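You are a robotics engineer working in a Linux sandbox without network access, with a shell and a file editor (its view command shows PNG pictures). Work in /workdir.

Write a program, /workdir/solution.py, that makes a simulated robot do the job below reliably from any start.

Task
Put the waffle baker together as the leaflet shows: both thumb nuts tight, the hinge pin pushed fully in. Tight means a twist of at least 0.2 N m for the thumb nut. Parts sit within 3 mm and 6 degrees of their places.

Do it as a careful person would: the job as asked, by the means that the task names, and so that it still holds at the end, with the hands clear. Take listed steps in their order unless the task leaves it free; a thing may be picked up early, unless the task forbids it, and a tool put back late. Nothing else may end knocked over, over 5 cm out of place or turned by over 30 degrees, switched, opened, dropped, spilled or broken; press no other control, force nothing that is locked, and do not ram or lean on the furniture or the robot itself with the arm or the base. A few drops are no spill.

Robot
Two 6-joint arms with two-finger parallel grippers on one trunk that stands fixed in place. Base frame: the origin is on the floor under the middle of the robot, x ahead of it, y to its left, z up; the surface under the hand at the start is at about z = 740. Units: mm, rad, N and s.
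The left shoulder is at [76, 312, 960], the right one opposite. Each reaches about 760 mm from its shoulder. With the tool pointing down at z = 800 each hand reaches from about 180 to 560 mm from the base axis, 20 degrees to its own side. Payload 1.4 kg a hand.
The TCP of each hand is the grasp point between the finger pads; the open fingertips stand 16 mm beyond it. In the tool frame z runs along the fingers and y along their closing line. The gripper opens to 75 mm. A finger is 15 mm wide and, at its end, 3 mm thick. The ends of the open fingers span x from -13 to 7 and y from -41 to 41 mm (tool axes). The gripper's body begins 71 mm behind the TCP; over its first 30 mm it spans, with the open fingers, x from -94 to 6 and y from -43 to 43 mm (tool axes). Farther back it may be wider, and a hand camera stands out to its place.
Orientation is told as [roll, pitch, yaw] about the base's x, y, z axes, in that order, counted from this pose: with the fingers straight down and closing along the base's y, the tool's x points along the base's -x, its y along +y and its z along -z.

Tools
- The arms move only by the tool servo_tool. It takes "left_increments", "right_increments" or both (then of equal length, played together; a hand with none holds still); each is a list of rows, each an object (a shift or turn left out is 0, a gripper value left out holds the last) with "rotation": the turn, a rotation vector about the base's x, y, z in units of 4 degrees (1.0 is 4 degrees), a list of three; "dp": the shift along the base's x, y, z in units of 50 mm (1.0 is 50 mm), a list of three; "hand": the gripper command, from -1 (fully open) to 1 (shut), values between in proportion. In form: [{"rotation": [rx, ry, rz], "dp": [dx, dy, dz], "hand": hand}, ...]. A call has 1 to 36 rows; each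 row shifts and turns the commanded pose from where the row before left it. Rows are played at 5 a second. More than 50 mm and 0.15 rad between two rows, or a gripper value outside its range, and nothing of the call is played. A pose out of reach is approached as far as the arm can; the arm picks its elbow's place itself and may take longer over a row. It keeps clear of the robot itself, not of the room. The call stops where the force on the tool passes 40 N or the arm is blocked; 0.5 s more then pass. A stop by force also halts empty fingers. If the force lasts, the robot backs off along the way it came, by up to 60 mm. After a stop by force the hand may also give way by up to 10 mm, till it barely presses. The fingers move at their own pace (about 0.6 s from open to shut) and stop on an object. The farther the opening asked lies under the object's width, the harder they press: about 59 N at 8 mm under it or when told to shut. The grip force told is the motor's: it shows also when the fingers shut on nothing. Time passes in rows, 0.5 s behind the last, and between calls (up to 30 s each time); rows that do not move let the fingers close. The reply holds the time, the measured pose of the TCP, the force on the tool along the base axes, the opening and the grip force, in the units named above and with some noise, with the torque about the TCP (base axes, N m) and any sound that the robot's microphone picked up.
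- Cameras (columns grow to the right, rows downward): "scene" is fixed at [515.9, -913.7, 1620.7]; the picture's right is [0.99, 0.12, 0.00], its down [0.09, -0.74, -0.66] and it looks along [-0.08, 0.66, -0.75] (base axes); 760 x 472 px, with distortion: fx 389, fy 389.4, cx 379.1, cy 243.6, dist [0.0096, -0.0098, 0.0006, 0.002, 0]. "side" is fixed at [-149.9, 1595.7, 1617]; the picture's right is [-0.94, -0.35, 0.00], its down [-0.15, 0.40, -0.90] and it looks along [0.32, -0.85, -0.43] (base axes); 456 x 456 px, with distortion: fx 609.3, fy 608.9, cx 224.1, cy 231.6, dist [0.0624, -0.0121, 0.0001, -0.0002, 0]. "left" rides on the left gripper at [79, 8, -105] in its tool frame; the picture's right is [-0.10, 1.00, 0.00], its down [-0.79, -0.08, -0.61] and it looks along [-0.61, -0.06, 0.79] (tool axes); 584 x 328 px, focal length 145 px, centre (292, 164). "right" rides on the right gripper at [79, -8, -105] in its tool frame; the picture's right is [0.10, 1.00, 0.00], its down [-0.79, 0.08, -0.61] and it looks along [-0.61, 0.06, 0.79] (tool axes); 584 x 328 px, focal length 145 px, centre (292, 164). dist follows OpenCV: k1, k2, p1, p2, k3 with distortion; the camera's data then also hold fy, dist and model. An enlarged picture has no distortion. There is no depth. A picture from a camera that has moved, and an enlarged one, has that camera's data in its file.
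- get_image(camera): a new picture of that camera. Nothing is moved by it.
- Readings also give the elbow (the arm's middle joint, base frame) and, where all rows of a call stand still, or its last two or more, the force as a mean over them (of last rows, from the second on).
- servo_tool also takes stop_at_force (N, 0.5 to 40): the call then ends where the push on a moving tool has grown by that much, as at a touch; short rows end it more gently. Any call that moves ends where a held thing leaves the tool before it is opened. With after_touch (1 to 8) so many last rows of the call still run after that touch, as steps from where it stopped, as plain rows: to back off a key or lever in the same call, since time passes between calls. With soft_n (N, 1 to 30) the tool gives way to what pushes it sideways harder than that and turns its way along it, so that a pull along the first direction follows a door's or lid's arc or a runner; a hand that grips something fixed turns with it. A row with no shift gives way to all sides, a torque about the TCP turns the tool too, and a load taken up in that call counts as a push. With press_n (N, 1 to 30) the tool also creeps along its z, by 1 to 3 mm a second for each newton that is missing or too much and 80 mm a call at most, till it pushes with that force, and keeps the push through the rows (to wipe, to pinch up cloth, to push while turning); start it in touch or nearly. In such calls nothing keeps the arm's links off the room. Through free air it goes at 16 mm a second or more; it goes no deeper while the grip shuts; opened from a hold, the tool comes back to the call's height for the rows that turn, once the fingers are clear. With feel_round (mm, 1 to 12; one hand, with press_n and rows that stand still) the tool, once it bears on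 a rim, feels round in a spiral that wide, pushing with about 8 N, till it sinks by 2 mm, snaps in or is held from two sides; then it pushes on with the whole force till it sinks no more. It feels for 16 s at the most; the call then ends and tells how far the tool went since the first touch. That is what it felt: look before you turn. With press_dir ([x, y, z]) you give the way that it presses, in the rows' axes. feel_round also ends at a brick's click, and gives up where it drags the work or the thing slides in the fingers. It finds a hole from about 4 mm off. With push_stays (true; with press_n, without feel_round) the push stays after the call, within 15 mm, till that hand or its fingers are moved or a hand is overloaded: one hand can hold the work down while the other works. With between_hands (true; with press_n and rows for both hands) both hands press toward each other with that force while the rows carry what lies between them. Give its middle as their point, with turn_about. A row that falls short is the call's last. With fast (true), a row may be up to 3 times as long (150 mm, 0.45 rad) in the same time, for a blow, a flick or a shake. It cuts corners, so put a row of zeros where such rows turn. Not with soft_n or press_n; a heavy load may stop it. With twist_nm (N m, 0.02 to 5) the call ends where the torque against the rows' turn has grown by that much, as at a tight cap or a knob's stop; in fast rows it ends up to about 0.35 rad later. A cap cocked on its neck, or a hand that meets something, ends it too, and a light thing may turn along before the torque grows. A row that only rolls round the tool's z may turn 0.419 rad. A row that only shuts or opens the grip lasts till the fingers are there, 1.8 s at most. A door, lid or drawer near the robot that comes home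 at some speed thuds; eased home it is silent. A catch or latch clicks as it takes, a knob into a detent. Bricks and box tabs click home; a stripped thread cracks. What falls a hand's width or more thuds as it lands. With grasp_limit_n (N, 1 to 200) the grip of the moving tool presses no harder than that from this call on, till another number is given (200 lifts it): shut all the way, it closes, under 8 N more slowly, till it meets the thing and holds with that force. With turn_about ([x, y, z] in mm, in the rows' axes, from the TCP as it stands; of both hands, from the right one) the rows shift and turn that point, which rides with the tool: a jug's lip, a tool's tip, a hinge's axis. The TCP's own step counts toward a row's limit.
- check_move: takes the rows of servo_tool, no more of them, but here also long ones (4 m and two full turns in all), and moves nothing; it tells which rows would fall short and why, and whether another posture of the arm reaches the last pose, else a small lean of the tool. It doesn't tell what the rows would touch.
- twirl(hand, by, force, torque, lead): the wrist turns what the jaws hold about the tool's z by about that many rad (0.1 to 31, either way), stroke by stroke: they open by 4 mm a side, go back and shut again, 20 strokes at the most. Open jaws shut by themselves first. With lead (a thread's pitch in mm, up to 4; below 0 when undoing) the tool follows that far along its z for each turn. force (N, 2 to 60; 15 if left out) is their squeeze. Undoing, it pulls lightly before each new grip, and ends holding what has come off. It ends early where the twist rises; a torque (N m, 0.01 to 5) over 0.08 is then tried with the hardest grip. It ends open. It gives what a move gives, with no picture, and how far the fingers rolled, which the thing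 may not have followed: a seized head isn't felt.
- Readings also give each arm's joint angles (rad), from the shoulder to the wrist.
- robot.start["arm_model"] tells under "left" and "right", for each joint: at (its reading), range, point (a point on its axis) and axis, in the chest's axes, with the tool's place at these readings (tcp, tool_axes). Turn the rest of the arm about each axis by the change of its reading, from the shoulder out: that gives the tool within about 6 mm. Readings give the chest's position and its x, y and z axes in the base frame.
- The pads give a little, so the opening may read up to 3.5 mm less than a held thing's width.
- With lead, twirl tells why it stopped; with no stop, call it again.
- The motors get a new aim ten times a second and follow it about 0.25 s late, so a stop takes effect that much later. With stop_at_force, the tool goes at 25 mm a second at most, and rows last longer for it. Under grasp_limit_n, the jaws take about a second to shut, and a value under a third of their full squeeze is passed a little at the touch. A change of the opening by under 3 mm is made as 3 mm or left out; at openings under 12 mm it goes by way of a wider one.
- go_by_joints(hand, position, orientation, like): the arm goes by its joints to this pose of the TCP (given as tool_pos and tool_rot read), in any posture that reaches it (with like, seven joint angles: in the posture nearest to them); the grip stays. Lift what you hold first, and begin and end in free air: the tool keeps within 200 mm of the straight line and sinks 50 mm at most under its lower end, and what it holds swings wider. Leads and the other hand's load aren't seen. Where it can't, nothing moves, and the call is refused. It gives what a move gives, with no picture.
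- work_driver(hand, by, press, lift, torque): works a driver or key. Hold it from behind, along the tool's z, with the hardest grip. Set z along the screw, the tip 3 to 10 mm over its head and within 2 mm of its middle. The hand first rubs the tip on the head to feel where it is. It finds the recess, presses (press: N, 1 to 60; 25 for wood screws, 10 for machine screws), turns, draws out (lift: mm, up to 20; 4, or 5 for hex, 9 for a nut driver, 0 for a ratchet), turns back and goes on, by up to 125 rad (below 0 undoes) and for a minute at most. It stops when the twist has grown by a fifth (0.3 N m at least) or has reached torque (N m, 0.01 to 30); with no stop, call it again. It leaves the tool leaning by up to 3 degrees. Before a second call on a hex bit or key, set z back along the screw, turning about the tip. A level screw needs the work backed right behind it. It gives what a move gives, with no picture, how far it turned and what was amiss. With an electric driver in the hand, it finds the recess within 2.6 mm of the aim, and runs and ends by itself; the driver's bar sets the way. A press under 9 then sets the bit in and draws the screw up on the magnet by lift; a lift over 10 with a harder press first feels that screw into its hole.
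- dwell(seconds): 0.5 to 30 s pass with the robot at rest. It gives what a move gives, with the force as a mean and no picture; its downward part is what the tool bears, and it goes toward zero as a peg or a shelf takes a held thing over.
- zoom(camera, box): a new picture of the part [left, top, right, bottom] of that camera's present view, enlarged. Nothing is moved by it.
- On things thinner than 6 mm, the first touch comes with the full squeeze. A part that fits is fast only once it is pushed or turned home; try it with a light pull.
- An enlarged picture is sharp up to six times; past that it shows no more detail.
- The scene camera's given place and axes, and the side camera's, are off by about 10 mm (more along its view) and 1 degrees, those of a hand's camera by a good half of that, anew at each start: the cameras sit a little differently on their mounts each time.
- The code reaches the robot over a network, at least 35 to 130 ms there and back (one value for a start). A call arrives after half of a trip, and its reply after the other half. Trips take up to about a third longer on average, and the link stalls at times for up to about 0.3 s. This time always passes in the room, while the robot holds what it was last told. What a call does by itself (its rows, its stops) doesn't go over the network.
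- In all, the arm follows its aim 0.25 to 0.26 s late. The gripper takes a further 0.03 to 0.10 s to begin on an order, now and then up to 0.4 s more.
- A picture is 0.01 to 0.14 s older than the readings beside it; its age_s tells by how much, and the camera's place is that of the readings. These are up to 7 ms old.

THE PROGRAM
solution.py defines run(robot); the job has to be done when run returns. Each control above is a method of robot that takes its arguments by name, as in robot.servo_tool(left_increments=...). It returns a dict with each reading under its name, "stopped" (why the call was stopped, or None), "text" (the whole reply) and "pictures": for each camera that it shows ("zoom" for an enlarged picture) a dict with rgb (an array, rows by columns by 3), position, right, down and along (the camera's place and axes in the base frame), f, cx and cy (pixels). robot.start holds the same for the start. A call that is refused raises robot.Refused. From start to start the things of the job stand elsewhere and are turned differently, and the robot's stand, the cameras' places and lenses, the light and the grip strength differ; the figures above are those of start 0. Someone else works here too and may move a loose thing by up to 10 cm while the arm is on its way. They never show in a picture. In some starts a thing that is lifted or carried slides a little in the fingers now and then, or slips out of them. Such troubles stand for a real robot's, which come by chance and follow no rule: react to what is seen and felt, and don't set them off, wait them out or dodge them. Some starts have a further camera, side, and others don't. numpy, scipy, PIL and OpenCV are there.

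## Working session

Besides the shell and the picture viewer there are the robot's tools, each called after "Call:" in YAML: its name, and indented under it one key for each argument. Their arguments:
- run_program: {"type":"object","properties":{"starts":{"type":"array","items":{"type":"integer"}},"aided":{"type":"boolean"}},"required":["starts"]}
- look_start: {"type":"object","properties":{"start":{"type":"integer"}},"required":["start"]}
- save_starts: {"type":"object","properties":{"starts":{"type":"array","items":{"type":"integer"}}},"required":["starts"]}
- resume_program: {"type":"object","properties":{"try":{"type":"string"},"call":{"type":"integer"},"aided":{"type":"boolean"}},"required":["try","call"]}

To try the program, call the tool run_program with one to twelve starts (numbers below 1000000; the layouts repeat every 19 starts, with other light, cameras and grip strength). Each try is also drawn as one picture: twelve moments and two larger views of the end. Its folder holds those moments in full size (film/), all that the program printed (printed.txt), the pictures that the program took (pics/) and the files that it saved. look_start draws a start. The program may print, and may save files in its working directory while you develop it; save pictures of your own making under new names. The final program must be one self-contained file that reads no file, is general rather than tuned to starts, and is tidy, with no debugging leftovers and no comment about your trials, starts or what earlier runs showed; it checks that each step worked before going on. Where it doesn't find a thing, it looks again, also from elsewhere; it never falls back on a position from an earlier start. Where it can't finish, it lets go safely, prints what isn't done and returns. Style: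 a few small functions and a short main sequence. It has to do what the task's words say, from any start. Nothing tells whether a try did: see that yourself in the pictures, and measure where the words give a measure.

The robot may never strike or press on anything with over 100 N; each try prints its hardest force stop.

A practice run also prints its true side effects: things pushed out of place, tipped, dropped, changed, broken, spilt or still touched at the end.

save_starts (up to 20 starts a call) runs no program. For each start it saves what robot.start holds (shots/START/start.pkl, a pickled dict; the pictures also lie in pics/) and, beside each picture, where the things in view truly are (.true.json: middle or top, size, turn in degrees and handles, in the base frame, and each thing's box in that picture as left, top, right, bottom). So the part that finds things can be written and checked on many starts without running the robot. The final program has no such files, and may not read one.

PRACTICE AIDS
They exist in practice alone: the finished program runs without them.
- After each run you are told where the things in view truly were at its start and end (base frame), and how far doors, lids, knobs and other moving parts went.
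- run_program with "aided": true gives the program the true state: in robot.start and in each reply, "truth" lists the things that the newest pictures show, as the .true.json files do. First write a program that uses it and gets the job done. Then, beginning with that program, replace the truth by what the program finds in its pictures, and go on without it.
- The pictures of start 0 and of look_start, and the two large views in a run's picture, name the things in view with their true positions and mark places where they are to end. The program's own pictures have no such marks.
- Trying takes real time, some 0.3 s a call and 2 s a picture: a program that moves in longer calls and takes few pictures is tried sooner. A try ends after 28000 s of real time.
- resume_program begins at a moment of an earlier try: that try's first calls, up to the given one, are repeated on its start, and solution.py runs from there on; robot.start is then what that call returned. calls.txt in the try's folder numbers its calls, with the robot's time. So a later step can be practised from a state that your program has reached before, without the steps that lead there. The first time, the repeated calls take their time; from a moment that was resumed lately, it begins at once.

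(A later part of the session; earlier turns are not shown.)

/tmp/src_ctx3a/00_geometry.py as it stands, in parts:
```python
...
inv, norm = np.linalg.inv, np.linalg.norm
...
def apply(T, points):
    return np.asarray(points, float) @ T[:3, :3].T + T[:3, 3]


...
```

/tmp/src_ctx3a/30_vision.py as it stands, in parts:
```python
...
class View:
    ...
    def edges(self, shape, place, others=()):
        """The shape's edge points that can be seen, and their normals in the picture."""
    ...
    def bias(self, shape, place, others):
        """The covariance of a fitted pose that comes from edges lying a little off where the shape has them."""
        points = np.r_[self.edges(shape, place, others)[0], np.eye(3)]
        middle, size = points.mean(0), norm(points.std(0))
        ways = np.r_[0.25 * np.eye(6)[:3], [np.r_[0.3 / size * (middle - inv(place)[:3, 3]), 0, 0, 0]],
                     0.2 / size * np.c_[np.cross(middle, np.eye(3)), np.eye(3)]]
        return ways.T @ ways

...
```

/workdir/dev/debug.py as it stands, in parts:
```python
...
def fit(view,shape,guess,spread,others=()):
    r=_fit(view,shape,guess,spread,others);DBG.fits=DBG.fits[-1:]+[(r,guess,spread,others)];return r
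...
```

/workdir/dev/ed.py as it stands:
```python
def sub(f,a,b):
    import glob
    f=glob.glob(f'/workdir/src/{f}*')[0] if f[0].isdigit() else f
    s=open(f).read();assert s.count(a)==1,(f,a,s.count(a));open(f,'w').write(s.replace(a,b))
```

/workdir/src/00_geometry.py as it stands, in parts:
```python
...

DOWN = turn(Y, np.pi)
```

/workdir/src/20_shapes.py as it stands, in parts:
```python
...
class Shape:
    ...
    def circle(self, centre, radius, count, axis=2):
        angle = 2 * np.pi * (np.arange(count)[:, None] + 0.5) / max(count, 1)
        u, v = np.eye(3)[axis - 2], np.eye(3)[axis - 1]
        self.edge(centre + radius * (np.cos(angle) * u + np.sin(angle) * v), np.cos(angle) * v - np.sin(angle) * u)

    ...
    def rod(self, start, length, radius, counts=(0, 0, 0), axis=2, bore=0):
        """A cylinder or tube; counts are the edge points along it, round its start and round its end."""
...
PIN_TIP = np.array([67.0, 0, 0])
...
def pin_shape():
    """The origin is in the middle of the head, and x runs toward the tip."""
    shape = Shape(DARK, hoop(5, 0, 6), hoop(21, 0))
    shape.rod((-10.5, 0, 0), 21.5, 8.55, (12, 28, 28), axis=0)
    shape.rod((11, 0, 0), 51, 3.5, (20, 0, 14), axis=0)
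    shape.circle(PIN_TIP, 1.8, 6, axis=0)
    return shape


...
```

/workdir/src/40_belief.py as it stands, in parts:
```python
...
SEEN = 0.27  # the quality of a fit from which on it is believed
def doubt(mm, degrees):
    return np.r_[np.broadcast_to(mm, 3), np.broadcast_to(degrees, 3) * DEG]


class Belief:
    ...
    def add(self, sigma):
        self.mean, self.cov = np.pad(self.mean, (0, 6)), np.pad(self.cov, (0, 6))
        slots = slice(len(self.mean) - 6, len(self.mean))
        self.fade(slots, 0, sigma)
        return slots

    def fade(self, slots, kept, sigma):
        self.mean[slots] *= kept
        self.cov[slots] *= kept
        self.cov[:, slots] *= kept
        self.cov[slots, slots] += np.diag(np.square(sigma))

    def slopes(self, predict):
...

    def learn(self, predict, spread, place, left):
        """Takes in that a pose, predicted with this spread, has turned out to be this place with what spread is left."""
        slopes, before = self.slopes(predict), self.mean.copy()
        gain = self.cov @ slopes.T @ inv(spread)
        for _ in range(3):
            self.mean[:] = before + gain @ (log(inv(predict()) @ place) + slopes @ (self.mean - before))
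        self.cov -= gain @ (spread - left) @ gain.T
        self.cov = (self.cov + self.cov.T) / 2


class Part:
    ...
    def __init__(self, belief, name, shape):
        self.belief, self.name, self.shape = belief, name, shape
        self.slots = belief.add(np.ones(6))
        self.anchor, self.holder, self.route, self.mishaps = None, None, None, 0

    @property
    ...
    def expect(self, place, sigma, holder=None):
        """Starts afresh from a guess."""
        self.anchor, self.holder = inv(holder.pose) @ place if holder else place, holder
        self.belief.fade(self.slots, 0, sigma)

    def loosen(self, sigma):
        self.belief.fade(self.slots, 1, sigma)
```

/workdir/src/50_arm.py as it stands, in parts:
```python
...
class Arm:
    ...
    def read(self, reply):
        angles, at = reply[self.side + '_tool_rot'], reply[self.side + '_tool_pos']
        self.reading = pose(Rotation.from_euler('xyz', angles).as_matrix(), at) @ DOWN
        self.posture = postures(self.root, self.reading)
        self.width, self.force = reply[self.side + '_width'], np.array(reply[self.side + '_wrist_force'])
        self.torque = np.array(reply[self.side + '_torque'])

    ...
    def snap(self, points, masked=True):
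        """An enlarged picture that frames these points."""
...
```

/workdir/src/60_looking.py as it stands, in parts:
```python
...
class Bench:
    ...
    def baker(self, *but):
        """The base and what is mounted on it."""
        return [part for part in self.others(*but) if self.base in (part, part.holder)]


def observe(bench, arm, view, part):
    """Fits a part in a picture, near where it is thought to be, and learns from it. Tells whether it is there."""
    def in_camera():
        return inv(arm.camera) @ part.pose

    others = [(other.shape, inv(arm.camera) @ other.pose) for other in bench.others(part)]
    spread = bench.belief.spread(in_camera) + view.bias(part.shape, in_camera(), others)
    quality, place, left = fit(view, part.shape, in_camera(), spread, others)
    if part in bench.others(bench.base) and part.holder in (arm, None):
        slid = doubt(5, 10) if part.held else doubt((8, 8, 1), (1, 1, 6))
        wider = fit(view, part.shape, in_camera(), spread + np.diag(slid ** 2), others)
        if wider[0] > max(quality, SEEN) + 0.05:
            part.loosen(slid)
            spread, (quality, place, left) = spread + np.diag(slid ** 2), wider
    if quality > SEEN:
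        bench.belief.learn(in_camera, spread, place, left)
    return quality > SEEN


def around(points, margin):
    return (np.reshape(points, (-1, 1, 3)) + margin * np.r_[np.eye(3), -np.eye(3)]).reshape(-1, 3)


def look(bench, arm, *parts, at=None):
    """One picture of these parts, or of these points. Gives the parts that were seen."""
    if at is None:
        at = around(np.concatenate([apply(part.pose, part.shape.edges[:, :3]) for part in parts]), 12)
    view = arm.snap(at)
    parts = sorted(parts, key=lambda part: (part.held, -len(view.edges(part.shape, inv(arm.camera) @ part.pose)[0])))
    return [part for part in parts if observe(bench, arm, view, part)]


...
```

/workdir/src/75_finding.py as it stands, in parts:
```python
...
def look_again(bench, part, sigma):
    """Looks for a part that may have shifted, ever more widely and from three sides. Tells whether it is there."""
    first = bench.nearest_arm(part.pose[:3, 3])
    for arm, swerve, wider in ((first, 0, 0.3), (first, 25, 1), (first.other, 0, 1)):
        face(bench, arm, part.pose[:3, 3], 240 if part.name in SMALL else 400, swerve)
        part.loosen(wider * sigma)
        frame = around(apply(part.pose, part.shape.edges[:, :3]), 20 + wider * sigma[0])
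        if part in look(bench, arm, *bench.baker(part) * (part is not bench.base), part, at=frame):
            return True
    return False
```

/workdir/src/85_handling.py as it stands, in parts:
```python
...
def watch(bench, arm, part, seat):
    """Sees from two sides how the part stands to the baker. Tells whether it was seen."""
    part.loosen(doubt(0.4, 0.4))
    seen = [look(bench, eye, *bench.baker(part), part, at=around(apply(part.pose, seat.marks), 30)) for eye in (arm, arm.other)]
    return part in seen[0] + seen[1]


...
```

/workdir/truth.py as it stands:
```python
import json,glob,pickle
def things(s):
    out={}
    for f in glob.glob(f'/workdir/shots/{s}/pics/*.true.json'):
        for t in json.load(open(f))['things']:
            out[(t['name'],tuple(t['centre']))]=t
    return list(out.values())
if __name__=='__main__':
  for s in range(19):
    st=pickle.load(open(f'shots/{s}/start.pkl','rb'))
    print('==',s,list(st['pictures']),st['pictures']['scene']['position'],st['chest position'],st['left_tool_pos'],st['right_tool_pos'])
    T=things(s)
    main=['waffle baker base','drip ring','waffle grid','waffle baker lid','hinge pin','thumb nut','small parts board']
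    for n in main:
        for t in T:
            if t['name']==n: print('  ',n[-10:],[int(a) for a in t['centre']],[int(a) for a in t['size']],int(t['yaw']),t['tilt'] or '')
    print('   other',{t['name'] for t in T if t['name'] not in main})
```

```bash
cd /workdir && cat dev/debug.py; cat dev/plan.py; cat dev/load.py; cat sum.py; cat lg.sh; ls; ls runs* 2>/dev/null | tail -20
```

```text
# ================================================================ development hooks (not in the final program)
import pickle, time, traceback, os
np.set_printoptions(precision=1, suppress=True, linewidth=200)
NAMES={'waffle baker base':'base','drip ring':'ring','waffle grid':'grid','waffle baker lid':'lid','hinge pin':'pin','thumb nut':'nut','small parts board':'board'}
MIDDLE=dict(base=(-16,0,44.5),ring=(0,0,10),grid=(0,0,9),lid=(16,0,30.5),pin=(28,0,0),nut=(0,0,9.5),fingers=(0,0,0),board=(0,0,8))
class DBG: fits=[]; n=0; truth=[]; q=0; t0=time.time(); clock=0; calls=0; bench=None; raw=[]
import re
LOG=open('log.txt','w')
def say(*a):
    t=' '.join(f'{x:.2f}' if isinstance(x,float) else str(x) for x in a);t=re.sub(r'-?0\.(?=[ \]])','0',re.sub(r' +',' ',t).replace('[ ','[')).replace(' ]',']');t=re.sub(r'(\d)\.(?=[ \]])',r'\1',t)
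    LOG.write(f'c{DBG.calls} {t}\n');LOG.flush()
_print=print
def print(*a): say('PRINT',*a);_print(*a)
class Spy:
    def __init__(s,r): s.r=r;s.start=r.start;s.Refused=r.Refused
    def __getattr__(s,k):
        def f(**kw):
            r=getattr(s.r,k)(**kw);DBG.calls+=1
            if k in('zoom','get_image'): DBG.truth=r.get('truth') or []
            DBG.clock=r.get('clock',DBG.clock)
            if r.get('stopped'): say('STOP',r['stopped'][:150])
            if 'short by' in r['text']: say('SHORT',[l for l in r['text'].split('\n') if 'short by' in l])
            if k=='servo_tool':
                for l in r['text'].split('\n'):
                    if l and not l.startswith(('left','right','chest','clock','stopped')): say('TEXT',l,[k for k in r if not k.startswith(('left','right','chest'))])
            return r
        return f
STATES={}
def keep():
    b=DBG.bench
    STATES[DBG.calls]=dict(mean=b.belief.mean.copy(),cov=b.belief.cov.copy(),parts=[(p.anchor,p.holder and (p.holder.side if p.held else 'base')) for p in b.parts],arms=[(a.aim,a.mount) for a in b.arms])
def restore(b,st):
    b.belief.mean[:]=st['mean'];b.belief.cov[:]=st['cov']
    for p,(a,h) in zip(b.parts,st['parts']): p.anchor=a;p.holder=h and getattr(b,h)
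    for a,v in zip(b.arms,st['arms']): a.aim,a.mount=v
_rows=Arm.rows
def rows(self,*a,**k): keep();return _rows(self,*a,**k)
Arm.rows=rows
_fit=fit
def fit(view,shape,guess,spread,others=()):
    r=_fit(view,shape,guess,spread,others);DBG.fits=DBG.fits[-1:]+[(r,guess,spread,others)];return r
_snap=Arm.snap
def snap(self,*a,**k):
    v=_snap(self,*a,**k);DBG.n+=1;v.no=DBG.n;v.im=np.ascontiguousarray(v.rgb[:,:,::-1]).copy();cv2.imwrite(f'o{v.no:03d}.jpg',v.im);return v
Arm.snap=snap
_View=View.__init__
def vinit(self,picture,hands): _View(self,picture,hands);self.args=({k:picture[k] for k in('rgb','f','cx','cy')},hands)
View.__init__=vinit
OBS=[]
def dots(view,shape,place,others,col):
    for p in view.pixels(apply(place,view.edges(shape,place,others)[0])): cv2.circle(view.im,tuple(np.round(p*16).astype(int)),16,col,-1,cv2.LINE_AA,4)
def e6(T): return np.r_[T[:3,3],Rotation.from_matrix(T[:3,:3]).as_euler('xyz',degrees=True)]
_observe=observe
def observe(bench,arm,view,part,*a,**k):
    DBG.fits=[];ok=_observe(bench,arm,view,part,*a,**k);wide=len(DBG.fits)>1 and DBG.fits[1][0][0]>max(DBG.fits[0][0][0],SEEN)+.05;(q,T,left),g,sp,oth=DBG.fits[int(wide)]
    OBS.append(dict(no=view.no,args=view.args,name=part.name,held=bool(part.holder),side=arm.side,q=q,T=T,g=g,sp=sp,cam=arm.camera,oth=[(p.name,w) for p,(_,w) in zip(bench.others(part),oth)]))
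    dots(view,part.shape,T,oth,((0,255,0) if not part.held else (255,255,0)) if ok else (0,0,255));cv2.imwrite(f'o{view.no:03d}.jpg',view.im)
    m=apply(part.pose,MIDDLE[part.name]);tr=[t for t in DBG.truth if NAMES.get(t['name'])==part.name];txt=''
    if tr:
        t=min(tr,key=lambda t:norm(t['centre']-m));txt=f"err {m-t['centre']} tilt {t['tilt']}"
    rel=inv(bench.base.pose)@part.pose if part.name not in('base','fingers') and bench.base.anchor is not None else part.pose
    say(f"o{view.no} {arm.side[0]} {part.name}{'*' if part.held else ''}{' WIDE' if wide else ''} q{q:.2f} n{len(view.edges(part.shape,T,oth)[0])} inn",log(inv(g)@T)*[1,1,1,57,57,57],'at',e6(rel),txt)
    return ok
_Bench=Bench.__init__
def binit(self,robot): _Bench(self,robot);DBG.bench=self
Bench.__init__=binit
def wrap(main):
    def run(robot):
        try: main(Spy(robot))
        except Exception: say(traceback.format_exc());_print('EXC',traceback.format_exc()[-150:])
        keep();pickle.dump(STATES,open('states.pkl','wb'));pickle.dump([dict(o,args=(dict(o['args'][0],rgb=None),o['args'][1])) for o in OBS],open('obs.pkl','wb'));say('cpu',round(time.process_time()),'real',round(time.time()-DBG.t0),'pics',DBG.n,'clock',DBG.clock)
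    return run
# offline route planning on the true layouts
exec(open('/workdir/dev/load.py').read())
np.set_printoptions(precision=0)
def e6(T): return np.r_[T[:3,3],Rotation.from_matrix(T[:3,:3]).as_euler('xyz',degrees=True)].round().astype(int).tolist()
NAMES={'waffle baker base':'base','drip ring':'ring','waffle grid':'grid','waffle baker lid':'lid','hinge pin':'pin','thumb nut':'nut','small parts board':'board'}
MID=dict(base=(-16,0,44.5),ring=(0,0,10),grid=(0,0,9),lid=(16,0,30.5),pin=(28,0,0),nut=(0,0,9.5),board=(0,0,8))
YAW=dict(base=90,grid=90,lid=90,pin=180)
def setup(l):
    class R: start=pickle.load(open(f'/workdir/shots/{l}/start.pkl','rb'))
    b=Bench(R)
    for t in things(l):
        n=NAMES.get(t['name'])
        if n:
            p=[p for p in b.parts if p.name==n and not p.known][0]
            p.expect(shift(*t['centre'])@turn(Z,(t['yaw']+YAW.get(n,0))*DEG)@turn(Y,5*DEG*(n=='pin'))@shift(*-np.array(MID[n])),doubt(1,1))
    return b
def lean(T): return int(round(np.arccos(-T[2,2])/DEG*np.sign(T[2,0]*-1 or 1)))
if __name__=='__main__':
  for l in map(int,sys.argv[1:]) if sys.argv[1:] else range(19):
    b=setup(l);out=[];t0=time.time();nuts=sorted(b.nuts,key=lambda n:-n.pose[1,3])
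    for p,seat in zip([b.ring,b.grid,*nuts,b.lid,b.pin],[RING_SEAT,GRID_SEAT,*NUT_SEATS,LID_SEAT,PIN_SEAT]):
        s=p.name+':'
        for k in range(4):
            try: r=Route(b,p,seat)
            except Trouble as e: s+='FAIL';p.expect(b.base.pose@seat.goals[0],doubt(1,1),b.base);break
            a=r.arm;a.posture=postures(a.root,p.pose@r.grasp);c=r.lying(a,r.grasp[None],r.grasps,p.pose[None])[0,0]
            goal,stop=r.next_place();s+=f"{a.side[0].upper()}{lean(r.grasp)}{'s' if r.grasps.thickness==7 else ''}({c:.1f})"
            if goal is None: p.expect(stop,doubt(1,1));s+=f'>{e6(stop)[0]},{e6(stop)[1]}>'
            else:
                s+=f'({r.seating(a,r.grasp[None],r.grasps).min():.1f})';p.expect(b.base.pose@goal,doubt(1,1),b.base);break
        if p.name=='nut': a,T=widest_stroke(b,p,seat);s+=f'[{a.side[0]}{lean(T[0])} {7*len(T)-7}]'
        out.append(s)
    print(l,' '.join(out),f'{time.time()-t0:.0f}s',flush=True)
import glob,sys,pickle,time
sys.path.insert(0,'/workdir');sys.path.insert(0,'/workdir/dev')
for _f in sorted(glob.glob('/workdir/src/*.py')): exec(compile(open(_f).read(),_f,'exec'))
from mont import mont
from truth import things
np.set_printoptions(precision=2,suppress=True,linewidth=170)
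def camT(pic):
    U,_,Vt=np.linalg.svd(np.c_[pic['right'],pic['down'],pic['along']]);return pose(U@Vt,pic['position'])
def draw(view,shape,place,others=(),img=None,col=(0,255,0)):
    P,n=view.edges(shape,place,others)
    im=np.ascontiguousarray(view.rgb[:,:,::-1]) if img is None else img
    for p in view.pixels(apply(place,P)): cv2.circle(im,tuple(np.round(p*16).astype(int)),14,col,-1,cv2.LINE_AA,4)
    return im
def shapefit(build,par,views,places,args=None,fixed=(),spreads=None,guesses=None,reaches=(5,4,3,3,2.5,2,2,2),lam=.3,per=1):
    """joint fit of shape parameters and poses; `per` consecutive views share a pose"""
    par=dict(par);keys=[k for k in par if k not in fixed];places=[places[i//per*per] for i in range(len(places))];K=len(keys)
    for R in reaches:
        H=np.eye(K)*lam;b=np.zeros(K);back=[];res=[]
        for i0 in range(0,len(views),per):
            T=places[i0];S=inv(spreads[i0]) if spreads else np.diag([.01]*3+[30]*3);t=log(inv(guesses[i0])@T) if guesses else np.zeros(6)
            A=S.copy();B=0;g=-S@t
            for i in range(i0,i0+per):
                v=views[i];a=(args[i],) if args else ()
                sh=build(par,*a);eye=inv(T)[:3,3];Pall=sh.outline(eye)[0];P,n=v.edges(sh,T)
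                idx=[np.flatnonzero((Pall==p).all(1))[0] for p in P]
                d,ok=v.offsets(v.pixels(apply(T,P)),n,R);J=v.leverage(T,P,n)
                Jp=np.array([((build({**par,k:par[k]+.01},*a).outline(eye)[0][idx]-P)*J[:,:3]).sum(1)/.01 for k in keys]).T
                w=ok/(1+(d/(R*.6))**2)**2;res+=list(d[ok])
                A+=J.T@(J*w[:,None]);B=B+J.T@(Jp*w[:,None]);g=g+J.T@(w*d);H+=Jp.T@(Jp*w[:,None]);b+=Jp.T@(w*d)
            A=inv(A);H-=B.T@A@B;b-=B.T@A@g;back+=[(A,B,g)]*per
        x=np.linalg.solve(H,b)
        for k,e in zip(keys,x): par[k]+=e
        places=[T@exp(A@(g-B@x)) for T,(A,B,g) in zip(places,back)]
    print({k:round(float(v),2) for k,v in par.items()},'res',np.median(np.abs(res)).round(2),'sd',np.sqrt(np.diag(inv(H))))
    return par,places
def observations(run,name=None):
    O=pickle.load(open(f'/workdir/runs/{run}/obs.pkl','rb'));Zs=sorted(glob.glob(f'/workdir/runs/{run}/pics/*_zoom.png'),key=lambda f:int(f.split('/')[-1].split('_')[0]))
    for o in O: o['file']=Zs[o['no']-1] if o['no']<=len(Zs) else None;o['run']=run
    return [o for o in O if name in(None,o['name']) and o['file']]
def view_of(o): return View(dict(o['args'][0],rgb=cv2.imread(o['file'])[:,:,::-1]),o['args'][1])
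import sys,glob,re
# python3 sum.py 024  -> compact story of each run
for f in sorted(glob.glob(f'/workdir/runs/{sys.argv[1]}*/log.txt'),key=lambda f:int(f.split('start')[1].split('/')[0])):
    out=[];ins=[];turn=0
    for l in open(f):
        l=l.rstrip();w=l.split()
        if len(w)<2: continue
        if w[1]=='INS': ins.append(w);continue
        if w[1]=='TURN': turn+=1;continue
        if re.match(r'o\d+$',w[1]): continue
        if w[1] in('HELD','STAGE','DOWN','GRIP','TEXT','DONE','PUSHED') or w[1]=='STOP' and 'torque' in l: continue
        if ins: out.append(f'i{len(ins)} d{float(ins[-1][4]):.1f} p{max(float(i[8]) for i in ins):.0f}');ins=[]
        if turn: out.append(f't{turn}');turn=0
        if w[1]=='FOUND':
            if len(w)<10: out.append(l)
            continue
        if w[1]=='ROUTE': out.append(f'| {w[0]} {w[2].upper()} {w[3][0]}');continue
        if w[1]=='STROKE': out.append(f'screw {w[2][0]}{w[3]}');continue
        if w[1] in('SITS','HOME'): out.append(f'{w[1][0].lower()}({float(w[-2]):.1f},{float(w[-1]):.1f})');continue
        if not re.match(r'c\d+$',w[0]):
            if 'Error' in l or 'Trouble' in l or 'Refused' in l: out.append(l[:150])
            continue
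        if w[1]=='cpu': out.append(f'[{w[0]} cpu{w[2]} real{w[4]} pics{w[6]} clk{w[8][:-3]}]');continue
        out.append('<'+re.sub(r'PRINT |STOP stopped in |; the commanded.*|Mishap: |The waffle baker is ','',l)[:130]+'>')
    print(f.split('/')[-2]+':',' '.join(out))
#!/bin/sh
# lg.sh RUN FROM TO [exclude regex]
awk -v a=$2 -v b=$3 '{n=substr($1,2)+0} n>=a&&n<=b' /workdir/runs/$1/log.txt | grep -Ev " (TEXT|${4:-zzz})[ *]" | sed 's/ tilt / t/' | cut -c1-140
__pycache__
build.sh
dev
kin0.py
lg.sh
mont.py
pics
runs
shots
solution.py
src
start0
sum.py
truth.py
v
019_start5
020_start5
021_start5
022_start5
023_start0
024_start0
024_start1
024_start4
024_start6
025_start0
025_start1
025_start4
026_start20
026_start21
026_start22
026_start24
026_start25
026_start26
026_start28
026_start31
```

```bash
cd /workdir && for r in runs/026_start*; do echo $r; grep -E " (ROUTE|DOWN|HELD)" $r/log.txt | awk '{ if ($2=="ROUTE") printf "\n%s %s %s lean %s:", $1,$3,$4,$9; else { $1=""; printf "%s", $0} }' | cut -c1-170; echo; done 2>&1 | head -120
```

```text
runs/026_start20

c46 ring left lean -10: DOWN [-0.4 1.2 -1 0.2 0 -0.3] [-0.9 -0.3 1.4] HELD 2.10 [-0.1 0.1 1.7 0 0 -0.1]
c96 grid right lean -10: DOWN [-1.8 0.5 -4.5 -0.1 0 0.2] [4.8 -0.7 5.1]
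c118 grid right lean -20: DOWN [0.3 -0.6 0 -0.1 -0.1 0.1] [0.9 0 0.6] HELD 3.50 [0.6 0.3 0.6 0.2 -0.1 -0.2]
c139 grid left lean -30:

runs/026_start21

c95 ring left lean -20: DOWN [0.2 -1.1 0.1 0.1 0.3 0] [-1.7 0.3 0.2] HELD 2.60 [1 -0.1 -0.4 -0.2 0 -0.1]
c135 grid right lean -40: DOWN [0.7 -0.2 0.6 0.3 0.1 0] [-4.2 -0.1 1.4] HELD 3.40 [0.1 -0.3 -1.3 0.5 1.2 0.1]
c187 nut left lean 35: DOWN [0.6 0.6 -0.1 -0.3 0.3 0] [-0.4 -0.4 1.7] HELD 24.40 [-0.9 -0.2 0.2 1.4 -0.3 -0.1]
c319 nut left lean -30: DOWN [-0.9 -0.7 -1.1 -0.1 0.2 -0.1] [-0.4 0.2 0.1] HELD 24.20 [0.4 -0.1 1 -0.4 0.3 0.1]
c438 lid right lean -40: DOWN [1.2 -0.6 -1.4 0 0.1 -0.3] [0.8 0.2 2.7] HELD 19.80 [-2.2 -0.3 0.5 -0.1 0.5 0]
c521 pin left lean 10: DOWN [1.2 -0.4 -0.8 0.2 -0.1 0.2] [-0.9 0.4 0.4]
c540 pin left lean 19.7: DOWN [-0.2 -0.2 -0.6 -0.1 0.1 0] [-4.8 -2.2 1.6] HELD 15.30 [-0.6 -0.3 1.2 -0.1 1.4 1.8]
c561 pin right lean -40: DOWN [-1.9 -0.6 -1.3 0.2 -0.3 0] [-0.3 -0.5 1] HELD 15.30 [1.1 -0.1 2.4 -0.2 0.2 -0.4]
c633 pin right lean -41.6: DOWN [-0.8 -0.3 0.2 0 0.1 -0.2] [0.5 -0.4 1.4] HELD 15.10 [0.9 1.5 2.2 0.8 -0.7 -0.2]
c659 pin right lean -41.6: DOWN [-0.6 0.1 0.2 0 -0.4 -0.1] [3.3 1.6 0.1] HELD 15.30 [0.9 1.8 3.4 1 -1.7 0.9]
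c687 pin right lean -50: DOWN [-1.3 -0.1 -0.7 0.1 0.1 -0.2] [4 1.3 -0.6] HELD 15.10 [0.4 -0.2 4.7 1.1 -0.4 0]
c718 pin right lean -40: DOWN [0.2 0.5 0.7 -0.1 0.1 0.1] [0.5 0.3 0.9] HELD 15.30 [1.2 -0.1 -1.5 0.2 -1.4 -0.1]
c756 pin left lean -8.6:
c769 pin left lean -17.2:
c782 pin left lean -8.6:

runs/026_start22

c39 ring left lean -20:
c50 ring left lean 0: DOWN [0.1 -0.5 -1 0.1 0.1 -0.1] [-2.3 0.5 2] HELD 1.90 [-1.2 1.2 1.2 -0.2 0 0]
c102 ring left lean -20: DOWN [-0.2 0.7 -0.4 0 -0.4 -0.1] [-1.7 1.3 0.8] HELD 2.50 [0.2 0.8 -0.1 -0.1 -0.3 0.1]
c147 grid right lean -40: DOWN [-0.4 -0.3 0.5 -0.1 0 -0.3] [-2.9 -0.8 0.4] HELD 3.40 [1.1 -0.4 -0.9 -0.3 -0.1 0.3]
c232 nut left lean -20: DOWN [-0.4 0.4 -1 -0.1 0.1 0.1] [0.2 0.3 1.6] HELD 24.40 [0.8 0.2 0.2 0.2 0 -0.2]
c346 nut left lean -40:
c357 nut left lean -45: DOWN [-0.6 0 -0.5 0 -0.3 -0.1] [1.4 -0.2 1.2] HELD 24.80 [0 -0.1 0 -0.3 0.3 -0.2]
c457 lid right lean -15: DOWN [1 -0.4 0.7 -0.1 0 0.3] [3.9 1.5 -1.1] HELD 19.70 [-1 0.2 -1.1 0 0.1 -0.1]
c475 lid left lean -30: DOWN [-0.7 0.1 -0.8 0.2 -0.3 0] [-3.1 5.4 1] HELD 19.70 [0.6 -0.4 2 0 -0.5 0.2]
c531 pin left lean -40: DOWN [0.8 -0.9 0 -0.1 0.2 0] [-3.5 -1.3 2.3] HELD 15.30 [-0.9 0.5 0.3 0.2 0 0.9]
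c550 pin right lean -45: DOWN [0.3 -0.6 -0.4 -0.1 0.2 0.2] [-0.1 0.5 1] HELD 15.30 [-2.4 -0.4 1.8 0.5 -10.9 -3.9]
c598 pin right lean -45: DOWN [-2 -2.6 -1.6 0.5 0 0] [3.9 1.7 1.4]
c619 pin right lean -45:
c634 pin right lean -49:
c657 pin right lean 9.8:
c672 pin right lean -49:

runs/026_start24

c41 ring right lean -20: DOWN [-1.6 0.2 -2.3 0 0 -0.1] [-0.7 -1.1 2] HELD 2.10 [0.9 -2.3 1.8 -0.1 0.6 0.1]
c86 ring right lean -10: DOWN [0.2 0.4 -0.7 0.1 0 -0.1] [0.1 0 1.4] HELD 2.80 [0.3 -0.4 0 -0.2 0.2 0]
c127 grid right lean -20: DOWN [-2.3 0 -0.8 0.2 -0.1 0.1] [-0.6 -0.5 1.3] HELD 3.50 [-1.7 0.5 1.2 0.3 -0.3 0.2]
c173 nut right lean -30:
c186 nut right lean -40: DOWN [1.4 0.1 -0.1 0.1 0.3 0.3] [-4.2 -7.6 1.7] HELD 24.60 [0.1 -0.6 -0.4 -0.4 0.1 -0.3]
c280 nut right lean -20: DOWN [-0.3 0 -0.3 0 -0.2 -0.1] [-0.3 -0.4 1.1] HELD 24.80 [0.6 -0.4 0.5 0.3 -0.7 0.1]
c370 lid right lean -20: DOWN [-0.2 0.6 0.6 -0.1 0 0] [-4.3 0.5 0.3] HELD 19.80 [1.1 -0.4 0.5 -1 -0.7 1.4]
c491 pin left lean -9.8: DOWN [1.7 1.7 -0.1 0.1 0.2 0] [0.6 0.7 1.1] HELD 15.60 [-2.2 0.4 0.3 0.3 3.3 -0.8]
c513 pin right lean -40: DOWN [-1.7 -0.2 -0.1 0 -0.1 0.2] [-0.1 0.9 1.4] HELD 15.40 [1.2 -0.3 1.4 0.1 1.2 0.1]
c671 pin right lean -25: DOWN [-0.2 -0.5 -0.8 -0.1 0.1 0.3] [-2.9 -3.4 1.5] HELD 15.40 [-1.4 -0.2 0.5 0.2 -4.6 -0.8]
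c738 pin right lean -35: DOWN [-1.4 -1.4 -2.6 0.1 0 0] [-0.4 0.5 1.4] HELD 15.40 [0.4 0 2 0.4 0.7 0.9]
c779 pin right lean -35: DOWN [0 0.1 -1.2 0.2 0.2 -0.3] [-7.4 0.6 0.6] HELD 15.40 [0.1 -0.1 1 -0.2 2.5 0.3]
c805 pin right lean -45:

runs/026_start25

c44 ring left lean -30: DOWN [0.2 0.4 -0.3 0 0.2 0.2] [-0.8 0.4 2.5] HELD 2.20 [-1.7 0.7 -0.4 -0.3 0.1 -0.1]
c66 ring right lean -20: DOWN [-1.4 0.2 -1.9 -0.2 0 -0.2] [1.4 0.5 0.8] HELD 1.90 [0.8 -1.1 0.8 -0.2 0.1 0.2]
c117 grid right lean -20: DOWN [-0.1 -0.8 0 0 0.1 0.1] [-0.9 0.9 2.4] HELD 3.30 [0.1 0.6 0.3 0.3 0.3 0.2]
c185 nut left lean -25: DOWN [0.3 -0.7 -0.4 -0.2 -0.2 0] [-3.4 -0.1 0.7] HELD 24.40 [0.5 -0.2 0.3 -0.1 -0.1 0.1]
c286 nut left lean -15:
c312 nut right lean -35: DOWN [-0.8 0.7 0.9 -0.1 0.2 0] [-1.5 -2.1 0.9] HELD 24.40 [0.2 1.1 -1 -0.5 -0.3 0]

runs/026_start26

c45 ring left lean -10:
c56 ring left lean -20: DOWN [-1.6 0.6 -0.1 0 -0.2 -0.2] [-2.5 -0.1 1.1] HELD 1.90 [0.8 0.5 0 0.3 -0.3 0.1]
c100 ring left lean -20: DOWN [-0.5 -0.6 -1.7 0.2 -0.2 0] [-0.9 -0.8 0.7] HELD 1.50 [0.3 0.1 2.7 0.2 -0.3 0]
c145 grid right lean -40:

runs/026_start28

c45 ring right lean -20: DOWN [-1.2 -0.4 -1.1 -0.1 0 -0.1] [-3.6 -3.7 1.2] HELD 1.90 [0.6 0 0.2 0.2 0 0.2]
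c82 grid right lean -20: DOWN [-1.1 -0.2 -1.6 0.1 -0.1 -0.1] [0.6 0.3 1.2] HELD 3.50 [-0.3 -0.9 2.2 0.1 -0.2 -0.2]
c135 nut left lean -40: DOWN [-2.3 -0.7 -2.1 -0.2 0 0] [-9.1 4.3 1] HELD 25.00 [0.9 0.4 1.3 -0.1 0.3 -0.2]
c254 nut left lean -30:
c283 nut right lean -15: DOWN [-0.9 0.2 -1.4 0.1 0.2 0.2] [-0.3 -0.1 0.8] HELD 24.60 [-0.1 0.5 1.8 0.4 -0.8 -0.2]
c380 lid right lean -15: DOWN [-0.3 -0.7 -0.5 0.1 -0.1 0] [-0.3 -0.4 2] HELD 19.80 [0.6 0 0.6 -0.1 -0.1 0.1]
c426 pin left lean -9.8: DOWN [-1.4 0.9 -1.9 -0.2 0 0.2] [1 0 2.2] HELD 16.00 [0 0.4 3.3 -0.3 -3.1 -0.9]
c447 pin right lean -40: DOWN [-0.4 0.1 -0.1 0.1 -0.2 -0.1] [0.7 1.2 1.1] HELD 15.40 [0.1 0.4 1.4 0 0 0.9]
c520 pin right lean -40: DOWN [-0.5 -0.7 -1.9 0 0.1 -0.2] [0.1 -0.2 1.3] HELD 15.40 [1.1 0.2 3.8 -0.1 1.4 0.1]
c552 pin right lean -35: DOWN [-1.6 -0.2 -1.7 0 -0.2 0.1] [4.3 0.5 0.7] HELD 16.60 [1.5 0.2 2 0 1 0.3]
c664 pin right lean -20: DOWN [-1.7 -0.8 -1.7 0.3 0 0] [0.9 -0.4 0.6]
c685 pin right lean -30: DOWN [-1.9 -0.1 -0.9 0.1 -0.3 0.2] [3.3 -1 0.8]

runs/026_start31

c46 ring left lean -20: DOWN [0 0.6 0.6 0 0 -0.1] [-0.5 -0.5 2.5] HELD 2.80 [-0.3 0.2 -0.7 0.5 -0.1 0.1]
c87 grid right lean -40: DOWN [0.4 0.1 -0.4 0 0 -0.2] [-0.5 -0.4 1.4] HELD 3.40 [-0.1 0.6 -0.3 1.1 0.2 -0.1]
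c136 nut left lean -20: DOWN [-0.4 0.2 -1.3 0.3 0.1 0] [0.6 0.8 1.4] HELD 24.90 [-0.1 0.4 0.9 -0.1 -0.1 0]
c230 nut right lean -30: DOWN [0 0.5 -1 0.3 0.1 0] [0.5 -1.3 1.6] HELD 24.40 [-0.2 0.2 0.1 0.1 -0.2 0]
c332 lid right lean -40: DOWN [0.8 0.1 -0.4 -0.1 0.6 0.1] [-1 -0.1 0.5] HELD 19.80 [-1.1 0.2 0.1 0.3 1 -0.4]
c387 pin left lean 18.7: DOWN [0.1 -0.5 -0.1 0.1 0 -0.1] [-3.8 -1.2 0.8] HELD 16.60 [0.7 0.4 0.9 -0.3 0 -0.7]
c406 pin right lean -40: DOWN [-1.5 0.2 -1.5 0.2 -0.2 -0.4] [0 -0.1 2] HELD 15.40 [0.6 0 3 -0.3 0.2 -0.9]
c650 pin right lean -41.6: DOWN [-2.2 -1.6 -1.2 -0.1 0.2 -0.1] [1.4 0.8 1.2] HELD 15.20 [0.7 2.4 3.8 1.3 1 -0.8]
```

```bash
cd /workdir && cp -r src /workdir/dev/src_ctx4 && python3 - <<'EOF'
exec(open('/workdir/dev/ed.py').read())
sub('20',"""    shape.rod((-10.5, 0, 0), 21.5, 8.55, (12, 28, 28), axis=0)
    shape.rod((11, 0, 0), 51, 3.5, (20, 0, 14), axis=0)
    shape.circle(PIN_TIP, 1.8, 6, axis=0)""","""    shape.rod((-10.5, 0, 0), 21.1, 8.75, (12, 28, 28), axis=0)
    shape.rod((10.6, 0, 0), 51.4, 3.85, (20, 0, 14), axis=0)
    shape.circle(PIN_TIP, 1.7, 6, axis=0)""")
sub('40',"""    def fade(self, slots, kept, sigma):
        self.mean[slots] *= kept
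        self.cov[slots] *= kept
        self.cov[:, slots] *= kept
        self.cov[slots, slots] += np.diag(np.square(sigma))
""","""    def fade(self, slots, kept, sigma, ways=np.eye(6)):
        self.mean[slots] *= kept
        self.cov[slots] *= kept
        self.cov[:, slots] *= kept
        self.cov[slots, slots] += ways.T * np.square(sigma) @ ways
""")
sub('40',"""        self.slots = belief.add(np.ones(6))
""","""        self.slots = belief.add(np.ones(6))
        self.matters = np.arange(6) != {'ring': 5, 'nut': 5, 'pin': 3}.get(name)  # all but a round part's spin
""")
sub('40',"""        self.belief.fade(self.slots, 0, sigma)

    def loosen(self, sigma):
        self.belief.fade(self.slots, 1, sigma)
""","""        self.loosen(sigma, kept=0)

    def loosen(self, sigma, kept=1):
        \"\"\"The part may have shifted and turned by this much. A held one turns between the fingertips.\"\"\"
        ways = np.eye(6)
        ways[3:, :3] = self.held * np.cross(inv(self.anchor)[:3, 3], np.eye(3))
        self.belief.fade(self.slots, kept, sigma, ways * self.matters)

    def frame(self, margin):
        return around(apply(self.pose, self.shape.edges[:, :3]), margin)
""")
sub('60',"""def around(points, margin):
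    return (np.reshape(points, (-1, 1, 3)) + margin * np.r_[np.eye(3), -np.eye(3)]).reshape(-1, 3)


""","")
sub('00',"""DOWN = turn""","""def around(points, margin):
    return (np.reshape(points, (-1, 1, 3)) + margin * np.r_[np.eye(3), -np.eye(3)]).reshape(-1, 3)


DOWN = turn""")
sub('60',"""    others = [(other.shape, inv(arm.camera) @ other.pose) for other in bench.others(part)]
    spread = bench.belief.spread(in_camera) + view.bias(part.shape, in_camera(), others)
    quality, place, left = fit(view, part.shape, in_camera(), spread, others)
    if part in bench.others(bench.base) and part.holder in (arm, None):
        slid = doubt(5, 10) if part.held else doubt((8, 8, 1), (1, 1, 6))
        wider = fit(view, part.shape, in_camera(), spread + np.diag(slid ** 2), others)
        if wider[0] > max(quality, SEEN) + 0.05:
            part.loosen(slid)
            spread, (quality, place, left) = spread + np.diag(slid ** 2), wider
    if quality > SEEN:
        bench.belief.learn(in_camera, spread, place, left)
    return quality > SEEN
""","""    def attempt():
        spread = bench.belief.spread(in_camera) + view.bias(part.shape, in_camera(), others)
        return *fit(view, part.shape, in_camera(), spread, others), spread

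    others = [(other.shape, inv(arm.camera) @ other.pose) for other in bench.others(part)]
    found, cov = attempt(), bench.belief.cov.copy()
    if part in bench.others(*bench.baker()):
        part.loosen(doubt(4, 10) if part.held else doubt((8, 8, 1), (1, 1, 6)))
        slid = attempt()
        if slid[0] > max(found[0], SEEN) + 0.05:
            found = slid
        else:
            bench.belief.cov = cov
    if found[0] > SEEN:
        bench.belief.learn(in_camera, *found[1:])
    return found[0] > SEEN
""")
sub('40',"""    def learn(self, predict, spread, place, left):
        \"\"\"Takes in that a pose, predicted with this spread, has turned out to be this place with what spread is left.\"\"\"""","""    def learn(self, predict, place, left, spread):
        \"\"\"Takes in that a predicted pose has turned out to be this place, with only so much left of its spread.\"\"\"""")
sub('60',"""    if at is None:
        at = around(np.concatenate([apply(part.pose, part.shape.edges[:, :3]) for part in parts]), 12)
    view = arm.snap(at)
""","""    view = arm.snap(np.concatenate([part.frame(12) for part in parts]) if at is None else at)
""")
sub('75',"""        frame = around(apply(part.pose, part.shape.edges[:, :3]), 20 + wider * sigma[0])
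        if part in look(bench, arm, *bench.baker(part) * (part is not bench.base), part, at=frame):""","""        if part in look(bench, arm, *bench.baker(part) * (part is not bench.base), part, at=part.frame(20 + wider * sigma[0])):""")
sub('85',"at=around(apply(part.pose, seat.marks), 30))","at=part.frame(18))")
EOF
sed -n 1,200p runs/026_start22/log.txt | head -0; ./lg.sh 026_start22 548 600 'base|ring|grid|nut|lid' | head -70
```

```text
c550 o246 l pin q0.44 n124 inn [5.9 -2.5 3.9 -0.3 -1.9 -0.5] at [-210.6 144.5 10.4 1 4.3 79.2] err [-2 3.8 1.6] t45
c550 ROUTE pin right [-9.5 0 9.8 0 -45 0]
c553 o247 r pin q0.44 n107 inn [-1.8 -0.5 3.5 -0.1 0.4 0.4] at [-210.6 143.8 11.3 1.1 4.7 79.5] err [-2 3.2 2.2] t45
c555 o248 r pin q0.53 n99 inn [-2.9 -0.5 1 0 0.1 0.2] at [-210.7 143.2 11.6 1.1 4.7 79.5] err [-1.9 2.7 2.5] t45
c557 DOWN [0.3 -0.6 -0.4 -0.1 0.2 0.2] [-0.1 0.5 1]
c558 GRIP 15.30 [0.6 -0.5 -0.2 -0.2 0.2 -0.1] [-1.8 -2.4 0.5]
c560 o249 r pin* WIDE q0.66 n22 inn [1.6 0.1 -2.6 0 11.1 4.1] at [-210 144 30.8 1.9 16 84.1] err [-3.5 2.5 -4.6] t46
c560 HELD 15.30 [-2.4 -0.4 1.8 0.5 -10.9 -3.9]
c562 o250 r pin* q0.46 n22 inn [4.7 0 0 -0.9 0.1 -0.1] at [96.9 -112 81 -40.6 0.4 89.8] err [3 12.2 -6.2] t12
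c566 o253 r pin* q0.45 n21 inn [1.8 0.3 -0.1 -0.9 0 -0.3] at [97.5 -115.6 80.6 -41.2 0.1 89.4] err [4.1 9.2 -6.3] t12
c567 o254 l pin* q0.22 n106 inn [-4.4 -0.6 -4.4 -11.3 0.5 -3.3] at [97.5 -115.5 80.6 -41.2 0.1 89.4] err [4.1 9.2 -6.4] t12
c567 INS 0 d 77.59 miss 2.43 pressed 0.63 [0.5 -0.3 0.5]
c569 o255 r pin* q0.46 n21 inn [1.3 0 -0.1 -0.2 -0.1 -0.2] at [97.4 -96.5 78.5 -40.7 -0.1 90] err [4 10.7 -7.4] t12
c570 o256 l pin* q0.19 n105 inn [-4.6 -1.5 -3.2 -4.6 0.1 -1.3] at [97.4 -96.5 78.5 -40.7 0 90] err [4 10.7 -7.4] t12
c570 INS 1 d 58.56 miss 0.34 pressed -0.69 [-6.4 -1.3 0.7]
c572 o257 r pin* q0.45 n21 inn [1.1 0 -0.1 0 0 0] at [97.4 -94.6 79 -40.7 0 90.1] err [3.5 10.5 -6.9] t12
c573 o258 l pin* q0.19 n109 inn [-4 -1.3 -2.3 -5.2 0.2 -2.5] at [97.4 -94.5 79 -40.7 0 90.1] err [3.5 10.5 -7] t12
c573 INS 2 d 56.64 miss 0.75 pressed 0.28 [-4 -1.5 0.6]
c575 o259 r pin* q0.46 n21 inn [1 0 0 -0.1 0 -0.1] at [97.1 -91.5 78 -40.1 0.3 90.1] err [3.6 11.4 -7.1] t12
c576 o260 l pin* q0.18 n109 inn [-2.6 -1 -0.3 -3.1 0.3 -1.4] at [97.1 -91.5 78 -40.1 0.3 90.1] err [3.6 11.4 -7.1] t12
c576 INS 3 d 53.60 miss 0.64 pressed 0.14 [-4 -1.5 -1]
c578 o261 r pin* q0.48 n21 inn [1.3 0 -0.1 0 0 -0.1] at [98.6 -77.3 80.8 -40.5 -0.2 90.1] err [3.4 11.7 -7] t13
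c579 o262 l pin* q0.21 n92 inn [-3.1 -1.1 -0.5 -1.9 0.2 -1.6] at [98.6 -77.2 80.8 -40.5 -0.2 90.1] err [3.3 11.8 -7.1] t13
c579 INS 4 d 39.33 miss 3.05 pressed 0.20 [-2.2 -0.5 3.5]
c581 o263 r pin* q0.49 n21 inn [1.2 0 -0.1 0 0 0] at [100.9 -63.2 83.5 -41.1 -0.2 90] err [3.1 11.9 -7.4] t13
c582 o264 l pin* q0.24 n83 inn [-3.5 -0.9 -0.9 -1.4 0.1 -2.2] at [100.9 -63.2 83.5 -41.1 -0.2 89.9] err [3 12 -7.4] t13
c582 INS 5 d 25.32 miss 6.60 pressed -0.14 [-1 -1.7 2.3]
c584 o265 r pin* q0.50 n21 inn [1.1 0 -0.1 0 0 0] at [101.9 -49.7 86 -42.2 -0.5 90.1] err [2.5 11.4 -6.8] t13
c585 o266 l pin* q0.24 n98 inn [-3.1 -1.2 -0.4 -1.5 0.1 -1.9] at [101.9 -49.7 86 -42.2 -0.5 90.1] err [2.4 11.5 -6.8] t13
c585 INS 6 d 11.76 miss 9.44 pressed 0.16 [8.5 0.3 1.7]
c587 o267 r pin* q0.49 n21 inn [1.2 0 -0.1 0 0 0] at [104.6 -37.1 88.3 -42.6 -0.5 89.7] err [2.9 12.4 -7.4] t12
c588 o268 l pin* q0.18 n93 inn [-2.3 -1.1 1.3 -0.8 0.1 0.6] at [104.6 -37.1 88.3 -42.6 -0.5 89.7] err [2.9 12.4 -7.4] t12
c588 INS 7 d -0.82 miss 13.12 pressed 1.12 [1 -2.3 6.1]
c591 o269 r pin q0.40 n92 inn [-8.3 -7.7 4.7 -0.7 -1 1.9] at [105.1 -41.1 92.3 -43.2 0.1 92.1] err [1.9 6.3 -0.7] t15
c592 o270 l pin q0.37 n120 inn [1.8 0 0.7 0 -0.4 0.7] at [104.6 -39.1 93.4 -43.2 0 92.6] err [0.8 7.9 0.4] t15
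c592 SITS pin 1.26 16.83
c592 PRINT Mishap: the pin does not sit.
c598 o272 l pin q0.36 n124 inn [0.8 -1.6 4.6 0 -1.5 0.3] at [103.4 -38.8 96.3 -43.1 -0.9 93.9] err [0.4 8 3.8] t15
c598 SITS pin 0.27 17.48
c598 ROUTE pin right [-9.5 0 9.8 0 -45 0]
```

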